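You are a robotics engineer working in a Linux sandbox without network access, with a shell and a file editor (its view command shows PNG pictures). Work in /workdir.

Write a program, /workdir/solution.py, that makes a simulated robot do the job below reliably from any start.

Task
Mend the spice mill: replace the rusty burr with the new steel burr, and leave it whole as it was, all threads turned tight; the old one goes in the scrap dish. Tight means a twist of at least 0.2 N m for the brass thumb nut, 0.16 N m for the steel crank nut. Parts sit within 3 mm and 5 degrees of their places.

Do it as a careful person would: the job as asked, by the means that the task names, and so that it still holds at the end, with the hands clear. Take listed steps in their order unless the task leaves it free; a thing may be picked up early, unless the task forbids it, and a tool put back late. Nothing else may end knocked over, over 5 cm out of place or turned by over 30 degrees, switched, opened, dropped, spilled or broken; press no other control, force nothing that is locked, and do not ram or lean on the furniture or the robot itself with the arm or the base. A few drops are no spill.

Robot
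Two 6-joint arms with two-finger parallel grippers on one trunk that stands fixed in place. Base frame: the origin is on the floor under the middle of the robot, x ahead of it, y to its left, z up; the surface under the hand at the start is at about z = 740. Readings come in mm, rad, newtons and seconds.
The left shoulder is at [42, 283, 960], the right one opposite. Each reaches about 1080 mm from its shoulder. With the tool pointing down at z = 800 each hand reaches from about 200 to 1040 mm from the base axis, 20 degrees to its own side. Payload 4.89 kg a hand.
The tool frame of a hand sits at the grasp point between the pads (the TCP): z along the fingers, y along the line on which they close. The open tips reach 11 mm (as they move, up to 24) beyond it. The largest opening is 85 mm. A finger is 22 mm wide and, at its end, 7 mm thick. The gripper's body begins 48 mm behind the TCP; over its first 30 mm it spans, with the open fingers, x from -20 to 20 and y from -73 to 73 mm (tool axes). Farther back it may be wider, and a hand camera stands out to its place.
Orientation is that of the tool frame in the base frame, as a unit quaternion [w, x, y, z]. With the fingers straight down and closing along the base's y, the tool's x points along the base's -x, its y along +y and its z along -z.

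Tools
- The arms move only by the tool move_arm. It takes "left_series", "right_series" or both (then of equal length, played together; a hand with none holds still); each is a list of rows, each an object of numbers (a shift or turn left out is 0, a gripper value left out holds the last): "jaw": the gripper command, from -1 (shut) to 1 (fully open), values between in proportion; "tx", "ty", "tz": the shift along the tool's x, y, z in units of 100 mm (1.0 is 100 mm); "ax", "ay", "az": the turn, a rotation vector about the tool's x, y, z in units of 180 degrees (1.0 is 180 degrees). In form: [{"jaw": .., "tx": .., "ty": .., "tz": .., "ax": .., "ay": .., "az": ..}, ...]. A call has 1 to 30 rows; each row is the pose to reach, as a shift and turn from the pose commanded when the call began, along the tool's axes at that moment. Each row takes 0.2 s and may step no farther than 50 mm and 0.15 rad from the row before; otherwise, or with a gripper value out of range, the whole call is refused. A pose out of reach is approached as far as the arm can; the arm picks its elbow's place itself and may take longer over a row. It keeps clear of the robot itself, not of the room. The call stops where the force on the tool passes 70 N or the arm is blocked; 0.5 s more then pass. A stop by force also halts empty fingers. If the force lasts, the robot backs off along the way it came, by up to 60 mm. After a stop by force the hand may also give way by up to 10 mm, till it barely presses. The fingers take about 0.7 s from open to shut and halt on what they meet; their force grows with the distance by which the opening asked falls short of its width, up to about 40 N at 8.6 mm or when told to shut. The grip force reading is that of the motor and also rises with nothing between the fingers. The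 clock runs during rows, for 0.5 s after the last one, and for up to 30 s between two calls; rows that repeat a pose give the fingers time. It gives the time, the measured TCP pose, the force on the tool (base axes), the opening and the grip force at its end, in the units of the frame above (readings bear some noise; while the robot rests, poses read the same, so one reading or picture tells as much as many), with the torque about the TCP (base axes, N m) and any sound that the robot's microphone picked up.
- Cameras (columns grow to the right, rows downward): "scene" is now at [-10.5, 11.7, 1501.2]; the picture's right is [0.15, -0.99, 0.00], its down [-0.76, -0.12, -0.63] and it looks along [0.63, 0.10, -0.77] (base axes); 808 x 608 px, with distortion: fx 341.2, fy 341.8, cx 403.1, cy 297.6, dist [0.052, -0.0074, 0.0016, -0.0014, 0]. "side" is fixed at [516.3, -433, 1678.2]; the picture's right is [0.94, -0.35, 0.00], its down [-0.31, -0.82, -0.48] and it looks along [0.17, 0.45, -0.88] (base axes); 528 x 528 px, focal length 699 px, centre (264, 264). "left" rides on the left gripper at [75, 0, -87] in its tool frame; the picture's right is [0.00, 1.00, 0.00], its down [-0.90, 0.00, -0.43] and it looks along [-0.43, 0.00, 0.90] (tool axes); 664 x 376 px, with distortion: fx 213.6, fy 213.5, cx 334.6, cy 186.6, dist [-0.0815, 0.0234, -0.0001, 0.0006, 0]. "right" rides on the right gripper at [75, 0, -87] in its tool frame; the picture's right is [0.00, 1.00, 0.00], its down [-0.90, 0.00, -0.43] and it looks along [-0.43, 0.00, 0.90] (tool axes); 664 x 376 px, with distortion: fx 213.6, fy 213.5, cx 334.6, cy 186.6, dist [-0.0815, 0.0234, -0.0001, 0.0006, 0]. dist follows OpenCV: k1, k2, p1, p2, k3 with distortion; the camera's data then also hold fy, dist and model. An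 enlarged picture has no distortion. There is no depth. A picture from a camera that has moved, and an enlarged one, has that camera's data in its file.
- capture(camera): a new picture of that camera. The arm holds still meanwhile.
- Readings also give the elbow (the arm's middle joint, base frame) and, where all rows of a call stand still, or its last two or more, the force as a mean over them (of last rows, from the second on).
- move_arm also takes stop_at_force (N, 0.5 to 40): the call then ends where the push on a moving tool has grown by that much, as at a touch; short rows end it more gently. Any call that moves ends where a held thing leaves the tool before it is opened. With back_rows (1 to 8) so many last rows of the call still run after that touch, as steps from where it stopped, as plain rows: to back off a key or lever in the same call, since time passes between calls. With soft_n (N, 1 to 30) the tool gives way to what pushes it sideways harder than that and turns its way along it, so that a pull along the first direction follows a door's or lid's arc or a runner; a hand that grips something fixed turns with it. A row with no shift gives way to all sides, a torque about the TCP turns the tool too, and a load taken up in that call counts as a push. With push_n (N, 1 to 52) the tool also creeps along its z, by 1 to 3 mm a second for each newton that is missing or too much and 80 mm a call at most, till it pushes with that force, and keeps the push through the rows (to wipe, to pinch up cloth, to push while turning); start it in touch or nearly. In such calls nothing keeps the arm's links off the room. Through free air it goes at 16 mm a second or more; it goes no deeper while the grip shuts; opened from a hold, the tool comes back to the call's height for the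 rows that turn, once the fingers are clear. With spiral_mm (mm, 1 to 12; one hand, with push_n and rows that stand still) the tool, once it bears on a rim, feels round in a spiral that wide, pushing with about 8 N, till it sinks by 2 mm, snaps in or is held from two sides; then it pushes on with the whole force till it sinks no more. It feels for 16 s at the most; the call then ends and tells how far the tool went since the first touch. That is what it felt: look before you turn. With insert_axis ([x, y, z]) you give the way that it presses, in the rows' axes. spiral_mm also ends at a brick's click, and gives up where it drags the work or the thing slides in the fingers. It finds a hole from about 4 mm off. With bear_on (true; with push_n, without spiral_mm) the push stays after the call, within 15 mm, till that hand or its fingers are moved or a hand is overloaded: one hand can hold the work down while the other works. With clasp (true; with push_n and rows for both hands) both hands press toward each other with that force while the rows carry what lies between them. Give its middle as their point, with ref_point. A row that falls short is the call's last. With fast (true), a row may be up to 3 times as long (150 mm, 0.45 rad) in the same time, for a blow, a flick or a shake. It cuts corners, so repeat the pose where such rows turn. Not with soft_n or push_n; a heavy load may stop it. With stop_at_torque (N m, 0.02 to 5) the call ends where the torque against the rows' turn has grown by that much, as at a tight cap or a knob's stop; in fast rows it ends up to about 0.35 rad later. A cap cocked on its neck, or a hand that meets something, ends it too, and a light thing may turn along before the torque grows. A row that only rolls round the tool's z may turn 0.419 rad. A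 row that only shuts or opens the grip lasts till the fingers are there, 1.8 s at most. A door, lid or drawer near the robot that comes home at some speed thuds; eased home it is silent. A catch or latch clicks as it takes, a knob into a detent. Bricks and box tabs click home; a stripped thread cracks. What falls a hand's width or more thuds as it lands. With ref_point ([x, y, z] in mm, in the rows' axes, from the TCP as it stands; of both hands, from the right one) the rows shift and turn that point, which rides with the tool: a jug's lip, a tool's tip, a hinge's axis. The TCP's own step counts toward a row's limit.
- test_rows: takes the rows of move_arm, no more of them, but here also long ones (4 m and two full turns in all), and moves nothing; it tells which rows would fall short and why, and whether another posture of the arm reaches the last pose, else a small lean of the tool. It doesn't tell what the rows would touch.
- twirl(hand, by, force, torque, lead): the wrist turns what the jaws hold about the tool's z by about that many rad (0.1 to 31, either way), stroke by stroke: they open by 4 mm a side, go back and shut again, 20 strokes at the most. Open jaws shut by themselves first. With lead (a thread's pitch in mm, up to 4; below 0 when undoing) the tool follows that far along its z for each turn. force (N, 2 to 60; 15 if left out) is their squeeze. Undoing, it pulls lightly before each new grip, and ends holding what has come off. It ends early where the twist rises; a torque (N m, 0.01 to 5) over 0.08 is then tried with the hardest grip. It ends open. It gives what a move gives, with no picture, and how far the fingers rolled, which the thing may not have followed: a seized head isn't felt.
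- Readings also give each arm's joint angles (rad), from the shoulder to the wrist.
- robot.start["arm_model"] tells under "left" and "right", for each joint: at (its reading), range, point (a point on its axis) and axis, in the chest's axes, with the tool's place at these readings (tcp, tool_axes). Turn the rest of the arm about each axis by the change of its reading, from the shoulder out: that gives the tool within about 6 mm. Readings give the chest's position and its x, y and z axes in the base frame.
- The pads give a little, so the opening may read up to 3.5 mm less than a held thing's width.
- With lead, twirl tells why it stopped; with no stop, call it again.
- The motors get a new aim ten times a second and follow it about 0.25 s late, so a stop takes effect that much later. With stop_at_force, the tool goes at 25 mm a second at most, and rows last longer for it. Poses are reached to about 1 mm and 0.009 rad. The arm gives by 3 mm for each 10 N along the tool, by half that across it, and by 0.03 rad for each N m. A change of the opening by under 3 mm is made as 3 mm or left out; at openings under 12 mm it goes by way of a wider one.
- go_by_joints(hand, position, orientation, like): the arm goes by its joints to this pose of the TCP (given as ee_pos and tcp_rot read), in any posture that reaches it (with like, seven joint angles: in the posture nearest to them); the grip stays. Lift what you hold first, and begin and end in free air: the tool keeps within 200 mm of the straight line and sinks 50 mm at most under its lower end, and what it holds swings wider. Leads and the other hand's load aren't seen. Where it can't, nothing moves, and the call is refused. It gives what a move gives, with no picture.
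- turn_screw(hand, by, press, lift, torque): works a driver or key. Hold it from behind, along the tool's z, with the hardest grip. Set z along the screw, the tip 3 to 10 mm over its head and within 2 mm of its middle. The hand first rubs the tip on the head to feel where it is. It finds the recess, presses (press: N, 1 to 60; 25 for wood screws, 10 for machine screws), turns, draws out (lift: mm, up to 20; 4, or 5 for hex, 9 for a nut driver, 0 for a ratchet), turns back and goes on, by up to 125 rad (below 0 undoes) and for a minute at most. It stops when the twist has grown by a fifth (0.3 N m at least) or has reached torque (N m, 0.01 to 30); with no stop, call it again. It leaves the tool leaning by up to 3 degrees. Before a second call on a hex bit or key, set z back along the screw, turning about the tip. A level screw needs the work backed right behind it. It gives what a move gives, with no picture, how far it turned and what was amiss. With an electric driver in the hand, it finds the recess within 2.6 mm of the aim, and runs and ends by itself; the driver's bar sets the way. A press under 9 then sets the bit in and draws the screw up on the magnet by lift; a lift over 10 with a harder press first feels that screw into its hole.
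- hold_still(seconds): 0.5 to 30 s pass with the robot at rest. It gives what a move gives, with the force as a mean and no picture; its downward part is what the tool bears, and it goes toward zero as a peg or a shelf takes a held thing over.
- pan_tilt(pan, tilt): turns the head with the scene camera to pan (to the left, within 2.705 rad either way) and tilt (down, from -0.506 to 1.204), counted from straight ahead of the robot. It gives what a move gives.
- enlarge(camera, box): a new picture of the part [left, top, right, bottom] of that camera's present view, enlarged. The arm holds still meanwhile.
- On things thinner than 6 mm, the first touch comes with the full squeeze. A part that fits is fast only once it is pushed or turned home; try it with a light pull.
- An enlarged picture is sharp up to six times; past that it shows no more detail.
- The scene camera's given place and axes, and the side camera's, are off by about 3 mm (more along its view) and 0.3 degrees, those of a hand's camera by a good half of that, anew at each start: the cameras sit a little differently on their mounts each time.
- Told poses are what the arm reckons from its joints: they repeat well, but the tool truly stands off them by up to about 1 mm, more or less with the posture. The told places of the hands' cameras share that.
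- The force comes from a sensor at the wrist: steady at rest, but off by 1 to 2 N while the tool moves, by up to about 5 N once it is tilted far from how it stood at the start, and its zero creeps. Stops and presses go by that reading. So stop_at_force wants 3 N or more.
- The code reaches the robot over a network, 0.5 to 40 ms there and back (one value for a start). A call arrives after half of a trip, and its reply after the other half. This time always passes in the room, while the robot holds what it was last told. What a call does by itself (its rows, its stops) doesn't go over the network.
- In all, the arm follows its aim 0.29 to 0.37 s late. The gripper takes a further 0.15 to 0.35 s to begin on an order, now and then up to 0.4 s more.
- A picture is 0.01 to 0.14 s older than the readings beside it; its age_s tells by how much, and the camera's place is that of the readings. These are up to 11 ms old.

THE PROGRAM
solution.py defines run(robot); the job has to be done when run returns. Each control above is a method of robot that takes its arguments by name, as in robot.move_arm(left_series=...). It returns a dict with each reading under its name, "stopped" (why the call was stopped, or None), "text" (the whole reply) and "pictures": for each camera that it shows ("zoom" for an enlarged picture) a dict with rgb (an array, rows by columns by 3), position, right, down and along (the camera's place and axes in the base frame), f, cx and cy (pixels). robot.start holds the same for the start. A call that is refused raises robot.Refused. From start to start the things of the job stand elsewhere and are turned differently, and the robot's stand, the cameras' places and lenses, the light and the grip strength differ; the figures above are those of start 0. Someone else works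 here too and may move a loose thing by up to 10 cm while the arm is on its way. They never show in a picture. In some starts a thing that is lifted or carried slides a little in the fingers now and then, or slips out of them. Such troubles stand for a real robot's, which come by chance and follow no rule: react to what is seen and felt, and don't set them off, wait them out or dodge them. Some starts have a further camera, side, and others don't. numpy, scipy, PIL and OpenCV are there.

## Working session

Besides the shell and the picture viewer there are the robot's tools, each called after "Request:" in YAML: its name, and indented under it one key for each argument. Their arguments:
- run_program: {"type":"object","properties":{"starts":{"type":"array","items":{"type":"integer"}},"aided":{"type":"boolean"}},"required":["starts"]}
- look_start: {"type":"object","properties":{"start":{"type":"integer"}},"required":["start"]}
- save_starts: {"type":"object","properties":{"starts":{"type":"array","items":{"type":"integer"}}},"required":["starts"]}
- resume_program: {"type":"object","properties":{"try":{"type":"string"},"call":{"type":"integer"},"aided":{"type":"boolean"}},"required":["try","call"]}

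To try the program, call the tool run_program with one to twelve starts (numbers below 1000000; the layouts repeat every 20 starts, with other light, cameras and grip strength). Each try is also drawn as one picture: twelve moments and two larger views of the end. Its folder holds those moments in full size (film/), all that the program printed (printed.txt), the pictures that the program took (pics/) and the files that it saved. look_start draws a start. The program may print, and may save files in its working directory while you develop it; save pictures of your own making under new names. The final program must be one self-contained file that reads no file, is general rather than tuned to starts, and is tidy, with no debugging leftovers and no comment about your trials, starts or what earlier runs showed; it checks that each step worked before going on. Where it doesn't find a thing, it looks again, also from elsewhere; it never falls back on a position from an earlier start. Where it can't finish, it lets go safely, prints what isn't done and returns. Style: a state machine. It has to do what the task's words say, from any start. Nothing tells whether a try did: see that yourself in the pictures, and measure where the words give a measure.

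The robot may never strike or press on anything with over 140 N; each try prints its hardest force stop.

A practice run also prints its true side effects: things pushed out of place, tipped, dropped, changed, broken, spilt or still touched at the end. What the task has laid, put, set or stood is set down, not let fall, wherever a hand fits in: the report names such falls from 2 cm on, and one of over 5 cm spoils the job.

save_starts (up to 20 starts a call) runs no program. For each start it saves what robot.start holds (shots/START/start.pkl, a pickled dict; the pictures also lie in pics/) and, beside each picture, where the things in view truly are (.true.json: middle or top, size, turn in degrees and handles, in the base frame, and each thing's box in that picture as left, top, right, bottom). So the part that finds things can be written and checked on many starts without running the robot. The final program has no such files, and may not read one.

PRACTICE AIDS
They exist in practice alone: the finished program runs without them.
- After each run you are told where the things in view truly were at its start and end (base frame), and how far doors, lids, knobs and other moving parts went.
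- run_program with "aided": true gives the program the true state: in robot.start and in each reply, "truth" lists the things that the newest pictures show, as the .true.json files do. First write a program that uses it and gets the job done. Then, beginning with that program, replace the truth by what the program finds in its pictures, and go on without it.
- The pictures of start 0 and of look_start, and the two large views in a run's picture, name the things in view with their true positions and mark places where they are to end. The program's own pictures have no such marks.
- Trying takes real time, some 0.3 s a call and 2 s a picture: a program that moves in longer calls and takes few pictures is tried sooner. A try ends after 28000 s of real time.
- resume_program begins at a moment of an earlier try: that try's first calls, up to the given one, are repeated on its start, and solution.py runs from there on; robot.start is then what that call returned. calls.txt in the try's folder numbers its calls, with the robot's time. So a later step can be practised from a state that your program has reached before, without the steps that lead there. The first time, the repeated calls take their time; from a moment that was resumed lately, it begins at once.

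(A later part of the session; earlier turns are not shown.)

```bash
cd /workdir && cat dev/parts/10_geometry.py dev/parts/20_models.py
```

```text
"""Mends the spice mill: takes it apart, swaps the rusty burr for the steel one and builds it up again.

Things are found by fitting the edges of simple solid models to pictures. Poses are 4 x 4 matrices,
in millimetres and radians.
"""

import math
from contextlib import suppress
from dataclasses import dataclass
from enum import Enum, auto
from functools import cached_property
from itertools import islice, product

import cv2
import numpy as np
from scipy import ndimage
from scipy.spatial.transform import Rotation

TABLE_Z = 740.0
UP = np.array([0.0, 0.0, 1.0])


# ---------------------------------------------------------------- poses

def pose(x=0.0, y=0.0, z=0.0, yaw=0.0, pitch=0.0, roll=0.0):
    """A 4 x 4 pose that rolls about x, pitches about y, yaws about z and shifts."""
    result = np.eye(4)
    result[:3, :3] = Rotation.from_euler("ZYX", [yaw, pitch, roll]).as_matrix()
    result[:3, 3] = x, y, z
    return result


def twist(shift, turn):
    """The pose with this shift and this rotation vector."""
    result = pose(*shift)
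    result[:3, :3] = Rotation.from_rotvec(turn).as_matrix()
    return result


def rotation(frame):
    """The same turn without the shift."""
    return twist(np.zeros(3), turn_of(frame))


def raised(frame, height):
    return pose(z=height) @ frame


def turn_of(frame):
    return Rotation.from_matrix(frame[:3, :3]).as_rotvec()


def inverse(frame):
    return np.linalg.inv(frame)


def carry(frame, points):
    return np.asarray(points) @ frame[:3, :3].T + frame[:3, 3]


def yaw_of(frame):
    return math.atan2(frame[1, 0], frame[0, 0])


def tilt_of(frame):
    return math.acos(np.clip(frame[2, 2], -1, 1))


def apart(first, second):
    """Level distance between two poses."""
    return float(np.linalg.norm(first[:2, 3] - second[:2, 3]))


def wrap(angle, period=math.tau):
    return (angle + period / 2) % period - period / 2


def unit(vectors):
    return vectors / np.maximum(np.linalg.norm(vectors, axis=-1, keepdims=True), 1e-9)


def limited(vector, length):
    return vector * min(1.0, length / max(np.linalg.norm(vector), 1e-9))


def spread(length, step, least=1):
    """Evenly spaced fractions of a length, about one for each step."""
    count = max(least, round(length / step))
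    return (np.arange(count) + 0.5) / count


def line(start, end, step):
    """Points along a straight edge, each with the edge's direction."""
    way = np.subtract(end, start)
    points = start + spread(np.linalg.norm(way), step)[:, None] * way
    return np.hstack([points, np.broadcast_to(unit(way), points.shape)])


# ---------------------------------------------------------------- solids

class Solid:
    """A piece of a model. Its weight tells how far its edges can be trusted in a picture."""

    @cached_property
    def points(self):
        """Points all over its edges."""
        return np.vstack([self.edges(1e4 * UP, 7.0), self.edges(np.array([1e4, 0, 0]), 21.0)])[:, :3]


class Block(Solid):
    """A box, given by its spans or half widths."""

    def __init__(self, x, y, z, weight=1.0):
        spans = [(-span, span) if np.isscalar(span) else span for span in (x, y, z)]
        self.low, self.high = np.array(spans, float).T
        self.weight = weight

    def edges(self, eye, step):
        corners = np.array([np.where(side, self.high, self.low) for side in np.ndindex(2, 2, 2)])
        return np.vstack([line(corners[k], corners[k | bit], step)
                          for k in range(8) for bit in (1, 2, 4) if not k & bit])

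    def hides(self, points, rays, lengths):
        rays = np.where(np.abs(rays) < 1e-9, 1e-9, rays)
        near, far = (self.low + 0.2 - points) / rays, (self.high - 0.2 - points) / rays
        enter, leave = np.maximum(np.minimum(near, far).max(1), 0), np.maximum(near, far).min(1)
        return ((self.high - self.low).min() > 0.4) & (enter < leave) & (enter < lengths)

    def distance(self, points):
        outside = np.maximum(self.low - points, points - self.high)
        return np.linalg.norm(np.maximum(outside, 0), axis=1) + np.minimum(outside.max(1), 0)


class Lathe(Solid):
    """A closed profile of (radius, height) corners, turned about z."""

    def __init__(self, *profile, weight=1.0):
        self.start = np.array(profile, float)
        self.way = np.roll(self.start, -1, axis=0) - self.start
        self.normal = unit(self.way[:, ::-1] * [1, -1])
        self.level = (self.normal * self.start).sum(1)
        self.weight = weight

    def edges(self, eye, step):
        found = [np.empty((0, 6))]
        off_axis, bearing = math.hypot(eye[0], eye[1]), math.atan2(eye[1], eye[0])
        for (r, z), (dr, dz), (nr, nz), level in zip(self.start, self.way, self.normal, self.level):
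            if r > 0:
                angle = math.tau * spread(math.tau * r, step, least=8)
                c, s = np.cos(angle), np.sin(angle)
                found.append(np.column_stack([r * c, r * s, 0 * c + z, -s, c, 0 * c]))
            if r + dr + r > 0 and abs(level - nz * eye[2]) < abs(nr) * off_axis:
                half = math.acos((level - nz * eye[2]) / (nr * off_axis))
                for angle in (bearing - half, bearing + half):
                    out = np.array([math.cos(angle), math.sin(angle), 0])
                    found.append(line(r * out + z * UP, (r + dr) * out + (z + dz) * UP, step))
        return np.vstack(found)

    def hides(self, points, rays, lengths):
        (x, y, z), (dx, dy, dz) = points.T[..., None], rays.T[..., None]
        nr, nz = self.normal.T
        rest = self.level - nz * z
        a = nr ** 2 * (dx * dx + dy * dy) - (nz * dz) ** 2
        b = nr ** 2 * (x * dx + y * dy) + rest * nz * dz
        square = b * b - a * (nr ** 2 * (x * x + y * y) - rest ** 2)
        root = np.sqrt(np.maximum(square, 0))
        t = (np.stack([root, -root]) - b) / np.where(np.abs(a) < 1e-9, 1e-9, a)
        dr = np.hypot(x + t * dx, y + t * dy) - self.start[:, 0]
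        dh = z + t * dz - self.start[:, 1]
        along = (dr * self.way[:, 0] + dh * self.way[:, 1]) / (self.way ** 2).sum(1)
        on_face = (np.abs(dr * nr + dh * nz) < 1e-3) & (along >= 0) & (along <= 1)
        return (on_face & (t > 0.5) & (t < lengths[:, None])).any((0, 2))

    def distance(self, points):
        offset = np.column_stack([np.hypot(points[:, 0], points[:, 1]), points[:, 2]])[:, None] - self.start
        along = np.clip((offset * self.way).sum(2) / (self.way ** 2).sum(1), 0, 1)
        return np.linalg.norm(offset - along[..., None] * self.way, axis=2).min(1)


def ring(inner, outer, low, high, weight=1.0):
    return Lathe((inner, low), (outer, low), (outer, high), (inner, high), weight=weight)


def shape(*items):
    """A shape is a list of (solid, pose); a bare solid stands at the origin."""
    return [item if isinstance(item, tuple) else (item, np.eye(4)) for item in items]


def placed(solids, frame):
    return [(solid, frame @ own) for solid, own in solids]


def points_on(solids):
    return np.vstack([carry(own, solid.points) for solid, own in solids])


def lowest(solids):
    return points_on(solids)[:, 2].min()


def distance_to(solids, points):
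    """How far each point is from the nearest solid."""
    gaps = [solid.distance((points - own[:3, 3]) @ own[:3, :3]) for solid, own in solids]
    return np.min(gaps, axis=0) if gaps else np.full(len(points), np.inf)


def gap(first, second, enough=30.0):
    """The least distance between two sets of placed solids, up to what is enough."""
    least = enough
    for solids, others in ((first, second), (second, first)):
        points = points_on(others)
        for solid, own in solids:
            local = (points - own[:3, 3]) @ own[:3, :3]
            near = (local > solid.points.min(0) - enough) & (local < solid.points.max(0) + enough)
            least = solid.distance(local[near.all(1)]).min(initial=least)
    return least


def resting(solids, up=UP):
    """The pose of a shape that lies over the origin on a level top, with this direction of its own up."""
    axis = np.cross(up, UP) if abs(up[2]) < 0.999 else np.array([1.0, 0, 0])
    turned = twist(np.zeros(3), unit(axis) * math.acos(np.clip(unit(np.asarray(up))[2], -1, 1)))
    points = points_on(placed(solids, turned))
    middle = (points.min(0) + points.max(0)) / 2
    return pose(-middle[0], -middle[1], -points[:, 2].min()) @ turned


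def hidden(solids, points, eye):
    """Which points can't be seen from the eye."""
    result = np.zeros(len(points), bool)
    rays, lengths = unit(eye - points), np.linalg.norm(eye - points, axis=1)
    for solid, own in solids:
        rest = ~result
        local = (points[rest] - own[:3, 3]) @ own[:3, :3]
        result[rest] = solid.hides(local, rays[rest] @ own[:3, :3], lengths[rest])
    return result


# ---------------------------------------------------------------- the things of the job
# Millimetres, with z up from each thing's foot. The mill's studs and the hopper's tabs lie along y.

STUD_Y = 82.3
PLATE_TOP, STUD_TOP, SPINDLE_TOP = 102.0, 117.0, 193.0
CASE = pose(yaw=math.pi / 4)

MILL = shape(
    (Block(72.3, 72.3, (2, 9), 0.2), CASE),
    (Block(65.0, 65.0, (9, 93), 0.0), CASE),
    (Block(74.9, 74.9, (93, 100), 0.5), CASE),
    (Block(70.0, 70.0, (93, 102), 0.0), CASE),
    ring(20.9, 26.6, 102, 108.9),
    Lathe((0, 102), (4, 102), (4, 192), (0, 193)),
    *[(Lathe((0, 102), (3, 102), (3, 116), (0, 117)), pose(y=y)) for y in (-STUD_Y, STUD_Y)])

BURR = shape(
    Lathe((4.6, 0), (18.5, 0), (11.2, 22), (4.6, 22), weight=0.4),
    Lathe((4.6, 22), (9.5, 22), (9.5, 66.6), (4.6, 66.6), weight=0.7),
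    Block(6.35, 6.35, (66.6, 77), 1.5),
    ring(0, 4.6, 76.9, 77, 1.0))

HOPPER = shape(
    Lathe((27.5, 0), (30, 0), (30, 12), (43, 45.5), (41.1, 45.5), (27.5, 12)),
    ring(10.1, 15.1, 38, 63),
    *[(solid, pose(yaw=yaw)) for yaw in (0, math.pi) for solid in (
        Block(5, (14, 40), (38, 41.4), 0.5),
        Block(11, (28, 93), (0, 2.5)))],
    *[(ring(0, 3.8, 2.4, 2.5, 0.5), pose(y=y)) for y in (-STUD_Y, STUD_Y)])

CRANK = shape(
    ring(0, 15.7, 0, 11),
    Block(6.62, 6.62, (0, 0.1)),
    Block(6.62, 6.62, (10.9, 11)),
    Block((14, 87.7), 6.8, (0.3, 4.1)),
    (Lathe((0, 4), (7, 4), (7, 10.5), (13, 19), (12.5, 31.5), (9.5, 36), (0, 36), weight=0.4), pose(x=80)))
CRANK_HUB = shape(ring(7.3, 15.7, 0, 11))

STEEL_NUT = shape(ring(4.2, 13.2, 4, 14), ring(8, 13.8, 4.6, 13.4, 0.3), ring(4.2, 9.8, 0, 4, 0.6))
BRASS_NUT = shape(ring(3.2, 12.2, 3.6, 16), ring(8, 12.8, 4.6, 15.4, 0.3), ring(3.2, 9.1, 0, 3.6, 0.6))

DISH_FLOOR = 4.0
DISH = shape(
    Block(66, 46, (0, DISH_FLOOR), 0.0),
    *[(solid, pose(yaw=side * math.pi / 2)) for side, (half, out) in enumerate([(70, 50), (50, 70)] * 2)
      for solid in (Block(half - 12, (out, out + 0.01), (25, 25.01), 0.25),
                    Block(half - 14, (out - 2, out - 1.99), (1, 1.01), 0.12),
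                    Block(half - 3, (out - 4, out - 2.5), (0, 24.5), 0.0))])

BOARD = shape(Block(55, 50, (0, 7.5)), ring(0, 3.5, 8, 20, 0.5))

LEAFLET = shape((Block(212, 0.5, (0, 303)), pose(y=-90, roll=-0.524)), Block(212, (-90, 100), (0, 1), 0.5))


# The hand, in the tool frame.

LENS = np.array([75.0, 0.0, -87.0])
HAND_BACK = shape(Block((38, 97), 24, (-112, -70)), *[ring(0, 45, z - 50, z) for z in (-80, -160, -240)])
WRIST_JOINT = Block(50, 50, 50)
FINGER_SOLIDS = 6               # the fingers come first among the hand's solids


def tip_reach(opening):
    """How far the finger tips stand beyond the TCP."""
    return float(np.interp(opening, [0, 30, 60, 85], [24.5, 23.5, 19, 11]))


def gripper(opening):
    """Fingers and palm at this opening."""
    tip, pad = tip_reach(opening), opening / 2
    finger = (Block(11, (pad, pad + 7), (tip - 38, tip)),
              Block(13, (pad + 5, pad + 16), (tip - 46, tip - 11)),
              Block(19, (max(pad - 5, 0), pad + 30), (-78, tip - 38)))
    return shape(*[(solid, pose(yaw=yaw)) for yaw in (0, math.pi) for solid in finger],
                 Block(20, 45, (-78, -48)))
```

```bash
cd /workdir && cat dev/parts/30_vision.py
```

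```text
# ---------------------------------------------------------------- seeing

class View:
    """A picture as a pinhole camera, with the strength and direction of its edges."""

    def __init__(self, picture, mount=None, screens=()):
        self.f = float(picture["f"])
        self.centre = np.array([picture["cx"], picture["cy"]], float)
        self.rgb = np.ascontiguousarray(picture["rgb"], np.uint8)
        if picture.get("dist") is not None:
            lens = np.array([[self.f, 0, picture["cx"]], [0, picture["fy"], picture["cy"]], [0, 0, 1]])
            pinhole = lens.copy()
            pinhole[1, 1] = self.f
            self.rgb = cv2.undistort(self.rgb, lens, np.array(picture["dist"], float), None, pinhole)
        self.told = np.eye(4)
        self.told[:3, :3] = Rotation.from_matrix(
            np.array([picture["right"], picture["down"], picture["along"]]).T).as_matrix()
        self.told[:3, 3] = picture["position"]
        self.mount = np.eye(4) if mount is None else mount
        self.screens = list(screens)

        tone = cv2.GaussianBlur(np.log(self.rgb.astype(np.float32) + 25), (0, 0), 0.8)
        gx, gy = (cv2.Sobel(tone, cv2.CV_32F, *order, scale=1 / 8) for order in ((1, 0), (0, 1)))
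        self.energy = np.dstack([(gx * gx - gy * gy).sum(2), (2 * gx * gy).sum(2)])
        self.grain = max(0.012, 2.5 * math.sqrt(np.median(np.linalg.norm(self.energy, axis=2))))
        self.unexplained = np.ones_like(gx)
        self.blurred = {}

    @property
    def frame(self):
        return self.told @ self.mount

    @property
    def eye(self):
        return self.frame[:3, 3]

    def local(self, points):
        return carry(inverse(self.frame), points)

    def pixels(self, points):
        local = self.local(points)
        return local[..., :2] / np.maximum(local[..., 2:], 1) * self.f + self.centre

    def shows(self, pixels, margin=3):
        return ((pixels > margin) & (pixels < np.array(self.rgb.shape[1::-1]) - 1 - margin)).all(-1)

    def pixel_size(self, point):
        return max(self.local(point)[2], 30) / self.f

    def explain(self, solids):
        """Takes the edges of known solids out of the soft edges, so that only other things stand out."""
        points = outline(solids, self, 2.5)[0]
        for point, pixel in zip(points, self.pixels(points)):
            if self.shows(pixel):
                cv2.circle(self.unexplained, pixel.round().astype(int), round(1 + 1.2 / self.pixel_size(point)), 0, -1)
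        self.blurred = {}

    def soft_edges(self, blur):
        """Edge directions as doubled angles, alike for weak and strong edges, and spread by so many pixels."""
        blur = 1.3 ** round(math.log(max(blur, 0.7), 1.3))
        if blur not in self.blurred:
            strength = np.linalg.norm(self.energy, axis=2, keepdims=True)
            soft = self.energy / (strength + self.grain ** 2) * self.unexplained[..., None]
            soft = cv2.GaussianBlur(soft, (0, 0), blur) * math.hypot(1, blur / 1.5)
            self.blurred[blur] = soft / np.maximum(np.linalg.norm(soft, axis=2, keepdims=True), 1)
        return self.blurred[blur]


def sample(image, pixels):
    """Reads an image at a two-dimensional array of pixels."""
    return cv2.remap(image, pixels.astype(np.float32), None, cv2.INTER_LINEAR)


def doubled(normals):
    return np.column_stack([normals[:, 0] ** 2 - normals[:, 1] ** 2, 2 * normals[:, 0] * normals[:, 1]])


def by_bearing(normals, weights):
    """Shares out the weights of edges among four bearings."""
    bearings = unit(np.array([(1, 0), (1, 1), (0, 1), (-1, 1)]))
    return (unit(normals[:, :2]) @ bearings.T) ** 4 * weights[:, None] / 1.5 + 1e-9


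def outline(solids, view, step):
    """The edges of placed solids that face the camera: points, normals in the picture, weights."""
    eye, found, weights = view.eye, [], []
    for solid, own in solids:
        if solid.weight > 0:
            edges = solid.edges(carry(inverse(own), eye), step)
            found.append(np.hstack([carry(own, edges[:, :3]), edges[:, 3:] @ own[:3, :3].T]))
            weights.append(np.full(len(edges), solid.weight))
    edges, weights = np.vstack(found), np.concatenate(weights)
    seen = (view.local(edges[:, :3])[:, 2] > 20) & ~hidden(solids, edges[:, :3], eye)
    points, ways = edges[seen, :3], edges[seen, 3:]
    across = view.pixels(points + 0.1 * ways) - view.pixels(points)
    lengths = np.linalg.norm(np.cross(ways, unit(points - eye)), axis=1)
    return points, unit(across[:, ::-1] * [1, -1]), weights[seen] * lengths


def snap(view, points, normals, reach):
    """For each point: how far along its normal the likeliest edge lies, in pixels, and how clear it is."""
    offsets = np.arange(-math.ceil(reach) - 1, math.ceil(reach) + 2.0)
    energy = sample(view.energy, view.pixels(points)[:, None] + normals[:, None] * offsets[:, None])
    strength = np.sqrt(np.maximum((energy * doubled(normals)[:, None]).sum(2), 0))
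    before, middle, after = strength[:, :-2], strength[:, 1:-1], strength[:, 2:]
    exact = offsets[1:-1] + 0.5 * (before - after) / np.minimum(before - 2 * middle + after, -1e-9)
    clear = ((middle >= before) & (middle >= after)) * middle ** 2 / (middle ** 2 + view.grain ** 2)
    best = (clear * np.exp(-(offsets[1:-1] / reach) ** 2)).argmax(1)
    rows = np.arange(len(points))
    clear = clear[rows, best]
    return np.where(clear > 0, exact[rows, best], 0), clear


@dataclass
class Match:
    """A pose of a shape, and the share of its visible edges that the pictures bear out.

    `weakest` is that share among the edges of the worst bearing; a mere straight edge does badly in it.
    """
    pose: np.ndarray
    support: float = 0.0
    weakest: float = 0.0

    @property
    def merit(self):
        return self.support + self.weakest


def best_of(matches):
    return max(matches, key=lambda match: match.merit, default=Match(np.eye(4)))


# How far a pose may be off in x, y, z and in its turns about them.
ON_TABLE = (50, 50, 0.01, 0.0001, 0.0001, 1.0)
STAYED = (50, 50, 0.01, 0.0001, 0.0001, 0.08)
LEVEL = (50, 50, 3.0, 0.0001, 0.0001, 1.0)
LOOSE = (50, 50, 3.0, 0.05, 0.05, 1.0)
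FREE = (50, 50, 50, 0.5, 0.5, 0.5)
ON_PEG = (0.15, 0.15, 4.0, 0.005, 0.005, 0.2)
SLID = (0.5, 0.8, 4.0, 0.002, 0.002, 0.002)
SWUNG = (1.5, 0.8, 4.0, 0.004, 0.03, 0.02)
MOUNT_PLAY = (2.0, 2.0, 2.0, 0.004, 0.004, 0.004)


def fit(solids, start, views, reach, play=ON_TABLE, others=(), axes=None, mount=None):
    """Refines a pose until the shape's edges lie on those of the pictures.

    reach is the error of the start in mm. play is the expected error of shift and turn, along the
    base's axes or the given ones. A mount that the views share is refined in place along with it.
    """
    axes = np.eye(3) if axes is None else axes
    stiffness = 1 / np.square([*play, *(MOUNT_PLAY if mount is not None else [1e-6] * 6)])
    change, current = np.zeros(12), start
    if mount is not None:
        change[6:] = *mount[:3, 3], *turn_of(mount)
    rounds = [reach * 0.6 ** k for k in range(max(1, round(math.log(reach / 0.7, 1 / 0.6))))] + [0.7, 0.7]
    for width in rounds:
        slopes, errors, weights, slack = [], [], [], []
        whole, total, matched = 0.0, np.zeros(4), np.zeros(4)
        for view in views:
            size = view.pixel_size(current[:3, 3])
            step = max(4 * size, 1.2, width)
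            points, normals, weight = outline(placed(solids, current), view, step)
            inside = view.shows(view.pixels(points)) & ~hidden([*others, *view.screens], points, view.eye)
            whole += weight.sum()
            if inside.sum() < 4:
                continue
            points, normals, weight = points[inside], normals[inside], weight[inside]
            offset, clear = snap(view, points, normals, max(width / size, 2.0))
            local = view.local(points)
            across = np.column_stack([normals, -(normals * local[:, :2]).sum(1) / local[:, 2]])
            in_base = across @ view.frame[:3, :3].T
            slopes.append(np.hstack([in_base @ axes, np.cross(points - current[:3, 3], in_base) @ axes,
                                     -across, -np.cross(local, across)]))
            errors.append(offset * local[:, 2] / view.f)
            noise = math.hypot(0.25, 0.6 * size)
            weights.append(weight * clear * 0.3 / noise ** 2)
            slack.append(np.full(len(points), max(noise, 0.4 * width)))
            shared = by_bearing(in_base, weight)
            total += shared.sum(0)
            matched += (clear * np.exp(-0.5 * (errors[-1] / (1.5 * noise)) ** 2)) @ shared
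        if not slopes:
            return Match(start)
        slopes, errors, weights, slack = map(np.concatenate, (slopes, errors, weights, slack))
        move = np.zeros(12)
        for scale in (3, 2, 1, 1, 1):
            trust = weights / (1 + ((errors - slopes @ move) / (scale * slack)) ** 2)
            move = np.linalg.solve((slopes.T * trust) @ slopes + np.diag(stiffness),
                                   (slopes.T * trust) @ errors - stiffness * change)
        change += move
        current = twist(start[:3, 3] + axes @ change[:3], axes @ change[3:6])
        current[:3, :3] = current[:3, :3] @ start[:3, :3]
        if mount is not None:
            mount[:] = twist(change[6:9], change[9:])
    shares = matched / total * min(1, 2 * total.sum() / whole)
    return Match(current, shares @ total / total.sum(), shares.min())


def agreement(solids, shifts, view, step):
    """How well the outline of placed solids follows the picture's edges, for each of these small shifts."""
    points, normals, weight = outline(solids, view, 2.5 * step)
    if len(points) < 4:
        return np.zeros(len(shifts))
    local = view.local(points).astype("f") + (shifts @ view.frame[:3, :3]).astype("f")[:, None]
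    pixels = local[..., :2] * (view.f / np.maximum(local[..., 2:], 1)) + view.centre.astype("f")
    soft = sample(view.soft_edges(0.5 * step / view.pixel_size(points.mean(0))), pixels)
    shared = by_bearing(normals, weight)
    shared = doubled(normals)[..., None] * (shared / shared.sum(0))[:, None]
    shares = soft.reshape(len(shifts), -1) @ shared.reshape(-1, 4).astype("f")
    return (shares.mean(1) + shares.min(1)) / 2


def guesses(solids, rests, views, area, step, others=(), count=6, height=0.0):
    """The likeliest poses of a shape on a grid over the area (x from, x to, y from, y to), in any rest.

    It may lie higher than its rests by up to the given height.
    """
    found = []
    tile = max(140, 24 * step)
    for low_x in np.arange(area[0], area[1], tile):
        for low_y in np.arange(area[2], area[3], tile):
            spots = np.mgrid[low_x:min(low_x + tile, area[1]):step, low_y:min(low_y + tile, area[3]):step,
                             0:height + 1:step].reshape(3, -1).T
            probes = spots + (min(rest[2, 3] for rest in rests) + 14) * UP
            sights = [(view, view.shows(view.pixels(probes)) & ~hidden([*others, *view.screens], probes, view.eye))
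                      for view in views]
            sights = [(view, seen) for view, seen in sights if seen.any()]
            if not sights:
                continue
            middle = spots.mean(0)
            for rest in rests:
                score = sum(seen * agreement(placed(solids, pose(*middle) @ rest), spots - middle, view, step)
                            for view, seen in sights) / np.sqrt(1 + sum(seen for _, seen in sights))
                for _ in range(2):
                    best = score.argmax()
                    found.append((score[best], pose(*spots[best]) @ rest))
                    score[np.linalg.norm(spots - spots[best], axis=1) < 4 * step] = 0
    chosen = []
    for score, guess in sorted(found, key=lambda item: -item[0]):
        if len(chosen) < count and score > 0 and sum(apart(guess, other) < 4 * step for other in chosen) < 3:
            chosen.append(guess)
    return chosen


def search(solids, rests, views, area, step, others=(), play=ON_TABLE, count=6, height=0.0):
    """The best matches of a shape within the area, the best first."""
    matches = [fit(solids, guess, views, 1.5 * step, play, others)
               for guess in guesses(solids, rests, views, area, step, others, count, height)]
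    return sorted(matches, key=lambda match: -match.merit)


def around(frame, radius):
    return frame[0, 3] - radius, frame[0, 3] + radius, frame[1, 3] - radius, frame[1, 3] + radius


def yaws(rest, period, step):
    """A rest pose in all its turns on the table."""
    return [pose(yaw=yaw) @ rest for yaw in period * (spread(period, step) - 0.5)]


def colour_at(views, points, others=()):
    """The middle colour of these points as logarithms of red, green and blue, or None if none is in sight."""
    colours = []
    for view in views:
        pixels = view.pixels(points)
        seen = view.shows(pixels) & ~hidden([*others, *view.screens], points, view.eye)
        if seen.mean() > 0.4:
            colours.append(np.median(np.log(sample(view.rgb, pixels[None, seen])[0] + 10.0), axis=0))
    return np.mean(colours, axis=0) if colours else None


class TableMap:
    """The table top as a grid: how far each cell is from the table's edge and from whatever lies on it."""

    CELL = 5.0

    def __init__(self, view, centre, solids):
        grid = np.mgrid[100:1300:self.CELL, -900:1100:self.CELL]
        self.cells = np.dstack([grid[0], grid[1], np.full(grid[0].shape, TABLE_Z)])
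        pixels = view.pixels(self.cells)
        colour = np.log(sample(cv2.GaussianBlur(view.rgb, (0, 0), 1.0), pixels) + 10.0)
        covered = hidden(solids, self.cells.reshape(-1, 3) + UP, view.eye).reshape(grid[0].shape)
        covered = ndimage.binary_dilation(covered, iterations=3)
        near = np.linalg.norm(self.cells - centre, axis=2) < 260
        self.wood = np.median(colour[near & ~covered & view.shows(pixels)], axis=0)
        offset = colour - self.wood
        wooden = (np.abs(offset[..., 0] - offset[..., 2]) < 0.2) & (np.abs(offset[..., 1]) < 0.4)
        patches, _ = ndimage.label(ndimage.binary_opening(wooden & ~covered, np.ones((15, 15))))
        top = np.isin(patches, patches[near & (patches > 0)]) | (near & covered)
        corners = cv2.boxPoints(cv2.minAreaRect(np.argwhere(top)[:, ::-1].astype("f")))
        on_table = cv2.fillConvexPoly(np.zeros(top.shape, np.uint8), np.round(corners).astype(np.int32), 1)
        self.to_edge = ndimage.distance_transform_edt(on_table) * self.CELL
        low, high = self.cells[on_table > 0].min(0), self.cells[on_table > 0].max(0)
        self.area = low[0], high[0], low[1], high[1]

        clutter = ndimage.binary_opening(~wooden & ~covered & (self.to_edge > 15), iterations=2)
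        self.to_clutter = ndimage.distance_transform_edt(~clutter) * self.CELL
        heaps = [self.cells[box] for box in ndimage.find_objects(ndimage.label(clutter)[0])]
        self.clutter = shape(*[Block((heap[0, 0, 0], heap[-1, 0, 0]), (heap[0, 0, 1], heap[0, -1, 1]),
                                     (TABLE_Z, TABLE_Z + 90)) for heap in heaps if min(heap.shape[:2]) > 12])

    def to_edge_at(self, points):
        """The least distance of these points from the table's edge."""
        index = (points[:, :2] - self.cells[0, 0, :2]) / self.CELL
        return ndimage.map_coordinates(self.to_edge, index.T, order=0).min()

    def avoid(self, point):
        """Notes that something lies at this point."""
        self.to_clutter = np.minimum(self.to_clutter, np.linalg.norm((self.cells - point)[..., :2], axis=2) - 50)
```

```bash
cd /workdir && sed -i 's/self.unexplained = np.ones_like(gx)/self.unexplained = np.ones(self.rgb.shape[:2], np.float32)/' dev/parts/30_vision.py && cat dev/parts/40_arm.py dev/parts/50_world.py
```

```text
# ---------------------------------------------------------------- the arms

class Setback(Exception):
    """A step didn't work and may be tried again."""


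class Slipped(Setback):
    """The held part has left the fingers."""


class FellShort(Setback):
    """A pose lies beyond the arm's reach."""


class Unavailable(Setback):
    """A part can't be found, or no hand can get at it."""


class Impasse(Exception):
    """The job can't go on."""


DOWN = pose(pitch=math.pi)
WRIST_LIMIT = 2.85


def pointing_down(point, yaw):
    return pose(*point, yaw) @ DOWN


def backed(tool, distance):
    return tool @ pose(z=-distance)


def jaw_for(opening):
    return float(np.clip(opening / 42.5 - 1, -1, 1))


class Arm:
    """One arm with its gripper and camera.

    `aim` is the commanded tool pose, `at` the measured one, `holding` the width of what it carries.
    """

    def __init__(self, robot, side):
        self.robot, self.side = robot, side
        self.outboard = 1 if side == "left" else -1
        self.base = np.add(robot.start["chest position"], robot.start["arm_model"][side]["point"][0])
        self.camera = robot.start["pictures"][side]
        self.mount = np.eye(4)
        self.calibrated = False
        self.holding = 0.0
        self.balked = []            # leaning poses that proved to be out of reach
        self.read(robot.start)
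        self.aim = self.at

    def read(self, reply):
        w, x, y, z = reply[self.side + "_tcp_rot"]
        self.at = twist(reply[self.side + "_ee_pos"], Rotation.from_quat([x, y, z, w]).as_rotvec())
        self.force = np.array(reply[self.side + "_contact_force"])
        self.torque = np.array(reply[self.side + "_ft_torque"])
        self.opening = reply[self.side + "_opening"]

    # Reach

    def wrist(self, point, along):
        """For a tool at this point and direction: the wrist's axes at no roll, and its two inner joints."""
        centre = point - 242 * along
        x, y, _ = centre - self.base
        heading = math.atan2(y, x) + self.outboard * math.asin(133 / max(math.hypot(x, y), 134))
        left = np.array([-math.sin(heading), math.cos(heading), 0])
        outward = unit(np.cross(along, left))
        bend = centre - 100 * outward
        return outward, np.cross(outward, along), (bend, bend + self.outboard * 133 * left)

    def roll_of(self, tool):
        outward, sideways, _ = self.wrist(tool[:3, 3], tool[:3, 2])
        return math.atan2(-tool[:3, 0] @ sideways, -tool[:3, 0] @ outward)

    def rolled(self, point, roll, along=-UP):
        """The tool pose at this point and direction, with the wrist rolled by this much."""
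        point = np.asarray(point, float)
        outward, sideways, _ = self.wrist(point, along)
        x = -math.cos(roll) * outward - math.sin(roll) * sideways
        tool = pose(*point)
        tool[:3, :3] = np.column_stack([x, np.cross(along, x), along])
        return tool

    def reaches(self, *tools):
        for tool in tools:
            bend, elbow_end = self.wrist(tool[:3, 3], tool[:3, 2])[2]
            x, y, _ = backed(tool, 242)[:3, 3] - self.base
            across = -self.outboard * math.atan2(y, x)
            if not (190 < np.linalg.norm(elbow_end - self.base) < 795 and math.hypot(x, y) > 250 and across < 1.15
                    and bend[0] > 190 and abs(self.roll_of(tool)) < WRIST_LIMIT):
                return False
            if any(np.abs((tool - other)[:3, 2:] * [242, 1]).max() < 60 for other in self.balked):
                return False
        return True

    def reaches_down(self, *points):
        return self.reaches(*[self.rolled(point, 0) for point in points])

    def lifted(self, tool, height):
        """The tool pose at this height at least, drawn toward the shoulder as far as reach demands."""
        high = raised(tool, max(height - tool[2, 3], 0))
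        inward = unit((self.base - tool[:3, 3]) * [1, 1, 0])
        return next(filter(self.reaches, (pose(*shift * inward) @ high for shift in range(0, 200, 20))), high)

    def body(self, tool, opening):
        """The solids of hand and wrist with the tool at this pose."""
        joints = self.wrist(tool[:3, 3], tool[:3, 2])[2]
        return placed(gripper(opening) + HAND_BACK, tool) + [(WRIST_JOINT, pose(*joint)) for joint in joints]

    def way(self, start, end, step, turn):
        """Poses on the straight line between two, which never roll the wrist through its stop."""
        rolls = self.roll_of(start), self.roll_of(end)

        def between(share):
            mix = (1 - share) * start + share * end
            return self.rolled(mix[:3, 3], (1 - share) * rolls[0] + share * rolls[1], unit(mix[:3, 2]))

        probes = [between(share) for share in np.linspace(0, 1, 9)]
        angle = 8 * max(np.linalg.norm(turn_of(inverse(a) @ b)) for a, b in zip(probes, probes[1:]))
        count = math.ceil(max(np.linalg.norm(end[:3, 3] - start[:3, 3]) / step, angle / turn, 1))
        return [between(k / count) for k in range(1, count + 1)]

    # Moving

    def play(self, rows, end=None, **options):
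        """Runs rows that lead to the end pose. Returns why they were stopped, or None."""
        reply = self.robot.move_arm(**{self.side + "_series": rows}, **options)
        self.read(reply)
        stop = reply["stopped"]
        if "out of reach" in reply["text"] and end is not None and tilt_of(end @ DOWN) > 0.3:
            self.balked.append(end)
        self.aim = self.at if stop or "push_n" in options else self.aim if end is None else end
        if "left the tool" in (stop or "") or self.opening < self.holding - 4:
            self.holding = 0.0
            raise Slipped("it slipped out of the fingers")
        return stop

    def follow(self, tools, opening=None, **options):
        """Goes through these poses, one for each row."""
        while tools:
            rows = []
            for tool in tools[:30]:
                change = inverse(self.aim) @ tool
                turn = turn_of(change)
                if rows and np.linalg.norm(turn) > 2.6:
                    break
                rows.append(dict(zip(("tx", "ty", "tz", "ax", "ay", "az"),
                                     map(float, [*change[:3, 3] / 100, *turn / math.pi]))))
                if opening is not None:
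                    rows[-1]["jaw"] = jaw_for(opening)
            stop = self.play(rows, tools[len(rows) - 1], **options)
            if stop:
                return stop
            tools = tools[len(rows):]
        return None

    def move(self, *corners, opening=None, step=45.0, brisk=False):
        """Goes through free air by these corners, and corrects what the readings show to be missing."""
        for _ in range(2):
            tools, start = [], self.aim
            for corner in corners:
                if np.abs(corner - start).max() > 1e-3:
                    tools += self.way(start, corner, *((55.0, 0.36) if brisk else (step, 0.13))) + [corner]
                    start = corner
            stop = self.follow(tools or [start], opening, **({"fast": True} if brisk else {}))
            lag = inverse(self.at) @ self.aim
            self.aim = self.at @ twist(limited(lag[:3, 3], 0.6), limited(turn_of(lag), 0.005))
            miss = np.linalg.norm(self.at[:3, 3] - start[:3, 3])
            if stop or miss < (8.0 if brisk else 1.5):
                break
            corners = [start]
        if stop:
            raise Setback(f"the {self.side} arm was stopped: {stop}")
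        if miss > 8:
            raise FellShort(f"the {self.side} arm fell {miss:.0f} mm short")

    def feel(self, goal, force=4.0):
        """Goes slowly to the goal or to a touch. Tells whether it touched."""
        return bool(self.follow(self.way(self.aim, goal, 5.0, 0.05), stop_at_force=force))

    def grip(self, opening):
        self.holding = 0.0
        self.play([{"jaw": jaw_for(opening)}])

    def turn(self, angle, rise=0.0, opening=None, rate=0.41, **options):
        """Sets the fingers, then rolls the tool, counterclockwise as seen from behind it."""
        count = math.ceil(abs(angle) / rate)
        rows = [] if opening is None else [{"jaw": jaw_for(opening)}]
        rows += [{"az": -angle * k / count / math.pi, "tz": -rise * k / count / 100} for k in range(1, count + 1)]
        return self.play(rows, self.aim @ pose(z=-rise, yaw=-angle), **options)

    def spiral(self, width):
        """Feels round for a hole under a light push."""
        self.play([{}] * 3, push_n=6, spiral_mm=width)

    def wiggle(self, angle):
        """Rocks the tool about its axis under a light push."""
        shares = np.sin(np.linspace(0, math.tau, 13)[1:])
        self.play([{"az": float(share * angle / math.pi)} for share in shares], push_n=4)

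    # Looking

    def look(self, target=None, zoom=1.0, held=()):
        """A picture of the hand's camera, enlarged about the target. `held` is in the tool frame."""
        if target is None:
            picture = self.robot.capture(camera=self.side)["pictures"][self.side]
        else:
            x, y, z = carry(inverse(self.at), target) - LENS
            depth = max(0.902 * z - 0.431 * x, 20)
            size = np.array(self.camera["rgb"].shape[1::-1])
            middle = self.camera["f"] * np.array([y, -0.902 * x - 0.431 * z]) / depth
            half = size / zoom / 2
            middle = np.clip(middle + [self.camera["cx"], self.camera["cy"]], half, size - half)
            box = [int(value) for value in (*(middle - half), *(middle + half))]
            picture = self.robot.enlarge(camera=self.side, box=box)["pictures"]["zoom"]
        return View(picture, self.mount, placed([*gripper(self.opening), *held], self.at))


# ---------------------------------------------------------------- what is known of the table

FLAT = pose(z=TABLE_Z)
PITCH = 1.0


@dataclass
class Hold:
    """A round stretch of a part, along its z, that the fingers can take."""
    centre: tuple
    width: float
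    length: float


@dataclass(eq=False)
class Part:
    """A part of the mill. It is on the mill, in a hand, loose at `pose`, or lost."""
    name: str
    solids: list
    core: list                  # its solids that are round about z
    seat: np.ndarray            # its pose on the mill
    grip_z: float               # height of the TCP over its foot in a grasp from above
    holds: list                 # the usual one first
    releases: tuple             # tilts at which it may be let go on the way to standing it up
    period: float = 0.0         # the turn after which it fits again; 0 if it is round
    turns: float = 0.0          # about how many turns of thread hold it
    torque: float = 0.0         # the twist at which it is tight
    redness: tuple = (-9, 9)    # how much redder than the table it may look
    on_mill: bool = True
    settled: bool = True        # checked on its seat, or set down by the hand
    lift: float = 0.0           # how far up its thread it stands
    pose: np.ndarray = None
    in_hand: np.ndarray = None  # its pose in the tool frame
    last_seen: np.ndarray = None

    @property
    def width(self):
        return self.holds[0].width

    @property
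    def lost(self):
        return not self.on_mill and self.pose is None and self.in_hand is None

    @property
    def peg_top(self):
        """The top of the spindle or stud that it goes on, over the table."""
        return SPINDLE_TOP if abs(self.seat[1, 3]) < 1 else STUD_TOP

    @cached_property
    def radius(self):
        """Half the length of the room that it takes on the table."""
        return np.abs(points_on(placed(self.solids, resting(self.solids)))[:, :2]).max()

    def middle(self, at):
        points = points_on(placed(self.solids, at))
        return (points.min(0) + points.max(0)) / 2

    @cached_property
    def centre(self):
        """The middle of its core, in its own frame."""
        heights = points_on(self.core)[:, 2]
        return (heights.min() + heights.max()) / 2 * UP

    @cached_property
    def attitudes(self):
        """Poses of its core over the origin on a level top, with the axis in all directions."""
        size = np.linalg.norm(points_on(self.core) - self.centre, axis=1).max()
        step = math.pi / 2 / max(3, round(size / 7))
        return [rest for tilt in np.arange(0, math.pi + 0.01, step)
                for rest in yaws(resting(self.core, pose(pitch=tilt)[:3, 2]), math.tau, step / (math.sin(tilt) + 1e-6))]

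    def turned(self, spin=0.0, over=False):
        """The change of its pose by a turn about its axis, and perhaps upside down."""
        return pose(*self.centre, spin, math.pi * over) @ pose(*-self.centre)

    def lose(self, at):
        self.on_mill, self.settled, self.pose, self.in_hand, self.last_seen = False, False, None, None, at


def nut(name, solids, seat, rim, **facts):
    return Part(name, solids, solids, seat, 25, [rim], releases=(0, 0.35, math.pi / 2), **facts)


def burr(name, **facts):
    return Part(name, BURR, BURR[:2], pose(z=PLATE_TOP), 66, [Hold((0, 0, 48), 19, 36)], releases=(0,),
                period=math.pi / 2, **facts)


class World:
    """Where the mill, its parts and the things around it are."""

    def __init__(self):
        self.steel_nut = nut("steel crank nut", STEEL_NUT, pose(z=180), Hold((0, 0, 9), 27.5, 10),
                             turns=7.3, torque=0.16)
        self.brass_nuts = [nut("brass thumb nut", BRASS_NUT, pose(0, y, 105), Hold((0, 0, 10), 26, 12),
                               turns=6.4, torque=0.2) for y in (STUD_Y, -STUD_Y)]
        self.crank = Part("crank", CRANK, CRANK_HUB, pose(z=168.6), 25,
                          [Hold((0, 0, 5.5), 31, 11), Hold((80, 0, 25.5), 26, 12)],
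                          releases=(0, 0.35, 1.2), period=math.tau)
        self.hopper = Part("hopper", HOPPER, HOPPER[:2], pose(z=PLATE_TOP), 68,
                           [Hold((0, 0, 54), 30, 18), Hold((0, 0, 6), 60, 12)],
                           releases=(0, 0.3, 1.29), period=math.pi)
        self.old_burr = burr("rusty burr", redness=(-0.05, 9))
        self.new_burr = burr("steel burr", redness=(-9, 0.08), on_mill=False)
        self.parts = [self.steel_nut, *self.brass_nuts, self.crank, self.hopper, self.old_burr, self.new_burr]
        self.mill = self.dish = self.board = self.leaflet = self.table = None

    def seat_of(self, part, lift=0.0):
        return raised(self.mill @ part.seat, lift)

    def pose_of(self, part):
        return self.seat_of(part, part.lift) if part.on_mill else part.pose

    def assembly(self, *without):
        """The mill with the parts that are on it, in its own frame."""
        return MILL + [solid for part in self.parts if part.on_mill and part not in without
                       for solid in placed(part.solids, raised(part.seat, part.lift))]

    def solids(self, *without):
        """All known solids but those of the given parts and shapes."""
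        things = [(self.assembly(*without), self.mill), (DISH, self.dish), (BOARD, self.board),
                  (LEAFLET, self.leaflet), *[(part.solids, part.pose) for part in self.parts if part not in without]]
        return [solid for solids, at in things if at is not None and not any(solids is other for other in without)
                for solid in placed(solids, at)]

    def obstacles(self, *without):
        return self.solids(*without) + ([] if self.table is None else self.table.clutter)

    def on_table(self, part):
        """Whether the part lies on the table and clear of the dish."""
        if part.pose is None:
            return False
        points = points_on(placed(part.solids, part.pose))
        return points[:, 2].min() < TABLE_Z + 2.5 and distance_to(placed(DISH, self.dish), points).min() > 5

    def in_dish(self, part):
        if part.pose is None:
            return False
        points = points_on(placed(part.solids, inverse(self.dish) @ part.pose))
        return (np.abs(points[:, :2]).max(0) < (68, 48)).all() and points[:, 2].min() < DISH_FLOOR + 4

    def free_places(self, part, arms):
        """Places on bare table where the part could wait, near the mill and away from the edge first."""
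        table = self.table
        cells = table.cells[::3, ::3].reshape(-1, 3)
        to_edge, to_clutter = (grid[::3, ::3].ravel() for grid in (table.to_edge, table.to_clutter))
        size = min(part.radius, 60)
        room = np.minimum(to_clutter, distance_to(self.solids(part), cells + 4 * UP)) - size
        to_mill = np.linalg.norm(cells - self.mill[:3, 3], axis=1)
        cost = (to_mill + 4 * np.maximum(size + 195 - to_mill, 0)
                + 3 * np.maximum(170 - to_edge, 0) + 5 * np.maximum(65 - room, 0))
        cost[(room < 15) | (to_edge < size + 40)] = np.inf
        while np.isfinite(cost.min()):
            cell = cells[cost.argmin()]
            cost[np.linalg.norm(cells - cell, axis=1) < 25] = np.inf
            if all(arm.reaches_down(cell + 20 * UP, cell + 330 * UP) for arm in arms):
                yield pose(*cell)


# ---------------------------------------------------------------- grasps

SLACK = 15.0
HOVER = 55.0
STEEP = math.cos(math.radians(64))


@dataclass
class Grasp:
    """A tool pose in a part's frame, what the fingers take there, and how the part is to be set down."""
    tool: np.ndarray
    hold: Hold
    rest: np.ndarray

    @property
    def width(self):
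        return self.hold.width


def headroom(tool, hand):
    """How high the hand's points stay over z = 0, less a margin that grows away from the finger tips."""
    return (carry(tool, hand)[:, 2] - np.clip(0.12 * (hand[:, 2].max() - hand[:, 2]), 0, 12)).min()


def room_for(world, arm, part, grasp):
    """How much room the open hand has on its way to the grasp, less a margin behind the fingers."""
    tool = world.pose_of(part) @ grasp.tool
    if not arm.reaches(tool, backed(tool, HOVER)) or lowest(placed(gripper(grasp.width), tool)) < TABLE_Z:
        return -math.inf
    others, room = world.solids(part), math.inf
    for back in (0, HOVER / 2, HOVER):
        body = arm.body(backed(tool, back), grasp.width + SLACK)
        room = min(room, gap(body[:FINGER_SOLIDS], others), gap(body[FINGER_SOLIDS:], others) - 8)
    return room


def grasp_from_above(world, arm, part, to_mill):
    """The best grasp along the axis of an upright part, or None. It may have to suit the seat as well."""
    at = world.pose_of(part)
    if tilt_of(at) > 0.6:
        return None
    if part is world.crank:
        turns = [side + off for side in (math.pi, 0) for off in (0, 0.3, -0.3)]
    else:
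        turns = np.arange(0, math.tau, math.pi / 8)
    options = []
    for turn in turns:
        grasp = Grasp(pointing_down(part.grip_z * UP, turn), part.holds[0], resting(part.solids))
        room = room_for(world, arm, part, grasp)
        seated = [world.seat_of(part) @ pose(yaw=yaw) @ grasp.tool for yaw in seat_turns(part)]
        if room > 1.0 and (not to_mill or any(arm.reaches(tool, raised(tool, 100)) for tool in seated)):
            skew = abs(wrap(turn, min(part.period, math.pi))) if part.period else 0
            options.append((min(room, 20) - 20 * skew - 2 * abs(arm.roll_of(at @ grasp.tool)), grasp))
    return max(options, key=lambda option: option[0], default=(0, None))[1]


def seat_turns(part):
    """The turns about its axis in which a part fits its seat."""
    return np.arange(0, math.tau - 0.1, part.period or math.pi / 6)


def slanted_tools(part, at):
    """Tool poses round each hold of a part, in its frame, as deep as what bears it allows, each with its flaws."""
    up, floor = at[2, :3], max(lowest(placed(part.solids, at)), TABLE_Z)
    turns = math.atan2(up[1], up[0]) + np.arange(0, math.tau, math.pi / 12)
    for hold in part.holds:
        hand, tip = points_on(gripper(hold.width) + HAND_BACK), tip_reach(hold.width)
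        axis = hold.centre + np.outer(spread(hold.length, 1.0) - 0.5, hold.length * UP)
        for turn, pitch in product(turns, np.radians(np.arange(-175, 181, 5))):
            frame = pose(*hold.centre, turn, pitch) @ DOWN
            sideways, steepness = abs(up @ frame[:3, 1]), -up @ frame[:3, 2]
            if sideways > 0.3 or steepness < STEEP:
                continue
            for shift in (-9, -4.5, 0, 4.5, 9):
                tool = frame @ pose(x=shift, z=-tip)
                deepest = min((headroom(raised(at @ tool, -floor), hand) - 1.5) / steepness, 11)
                for depth in (deepest, deepest - 4):
                    x, _, z = carry(inverse(backed(tool, -depth)), axis).T
                    contact = np.clip(np.minimum(11 - np.abs(x), tip - z) / 3, 0, 1).sum()
                    if depth > 0 and contact > 4:
                        flaws = 20 * sideways + 30 * (1 - steepness) ** 2 - min(contact, 24) - 0.3 * depth
                        yield hold, hand, backed(tool, -depth), flaws


def grasp_aslant(world, arm, part):
    """The grasp that stands a part up best, or else just moves it as it lies; None if there is none."""
    at = world.pose_of(part)
    as_it_lies, upright = resting(part.solids, at[2, :3]), part.middle(resting(part.solids))[2]
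    options, rests = [], {}
    for hold, hand, tool, flaws in slanted_tools(part, at):
        ways = [(100, as_it_lies)]
        bearing = round(math.atan2(-tool[1, 2], -tool[0, 2]), 2)
        for tilt in part.releases:
            if tilt > max(tilt_of(at) - 0.7, 0):
                continue
            if (bearing, tilt) not in rests:
                rest = resting(part.solids, pose(yaw=bearing, pitch=tilt)[:3, 2])
                rests[bearing, tilt] = rest, (part.middle(rest)[2] - upright) * (part.radius > 50)
            rest, fall = rests[bearing, tilt]
            steepness = -(rest @ tool)[2, 2]
            short = max(-headroom(rest @ tool, hand), 0) if steepness > STEEP and fall < 18 else math.inf
            if short < 5:
                ways.append((25 * tilt + fall + short + 30 * (1 - steepness) ** 2, rest))
        flaws_there, rest = min(ways, key=lambda way: way[0])
        options.append((flaws + flaws_there, Grasp(tool, hold, rest)))
    others, least, best = world.solids(part), math.inf, None
    for flaws, grasp in sorted(options, key=lambda option: option[0]):
        if flaws >= least:
            break
        tool, centre = at @ grasp.tool, carry(at, [grasp.hold.centre])
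        snug, wide = (placed(gripper(grasp.width + slack), grasp.tool) for slack in (4, SLACK))
        if not arm.reaches(tool) or hidden(others, centre, carry(backed(tool, HOVER), LENS))[0]:
            continue
        room = distance_to(others, carry(at, points_on(wide)[::4])).min()
        if room > 1.5 and flaws + max(12 - room, 0) < least and gap(snug + wide, part.solids, 2) > 0.5:
            room = room_for(world, arm, part, grasp)
            if room > 1.5 and flaws + max(12 - room, 0) < least:
                least, best = flaws + max(12 - room, 0), grasp
    return best
```

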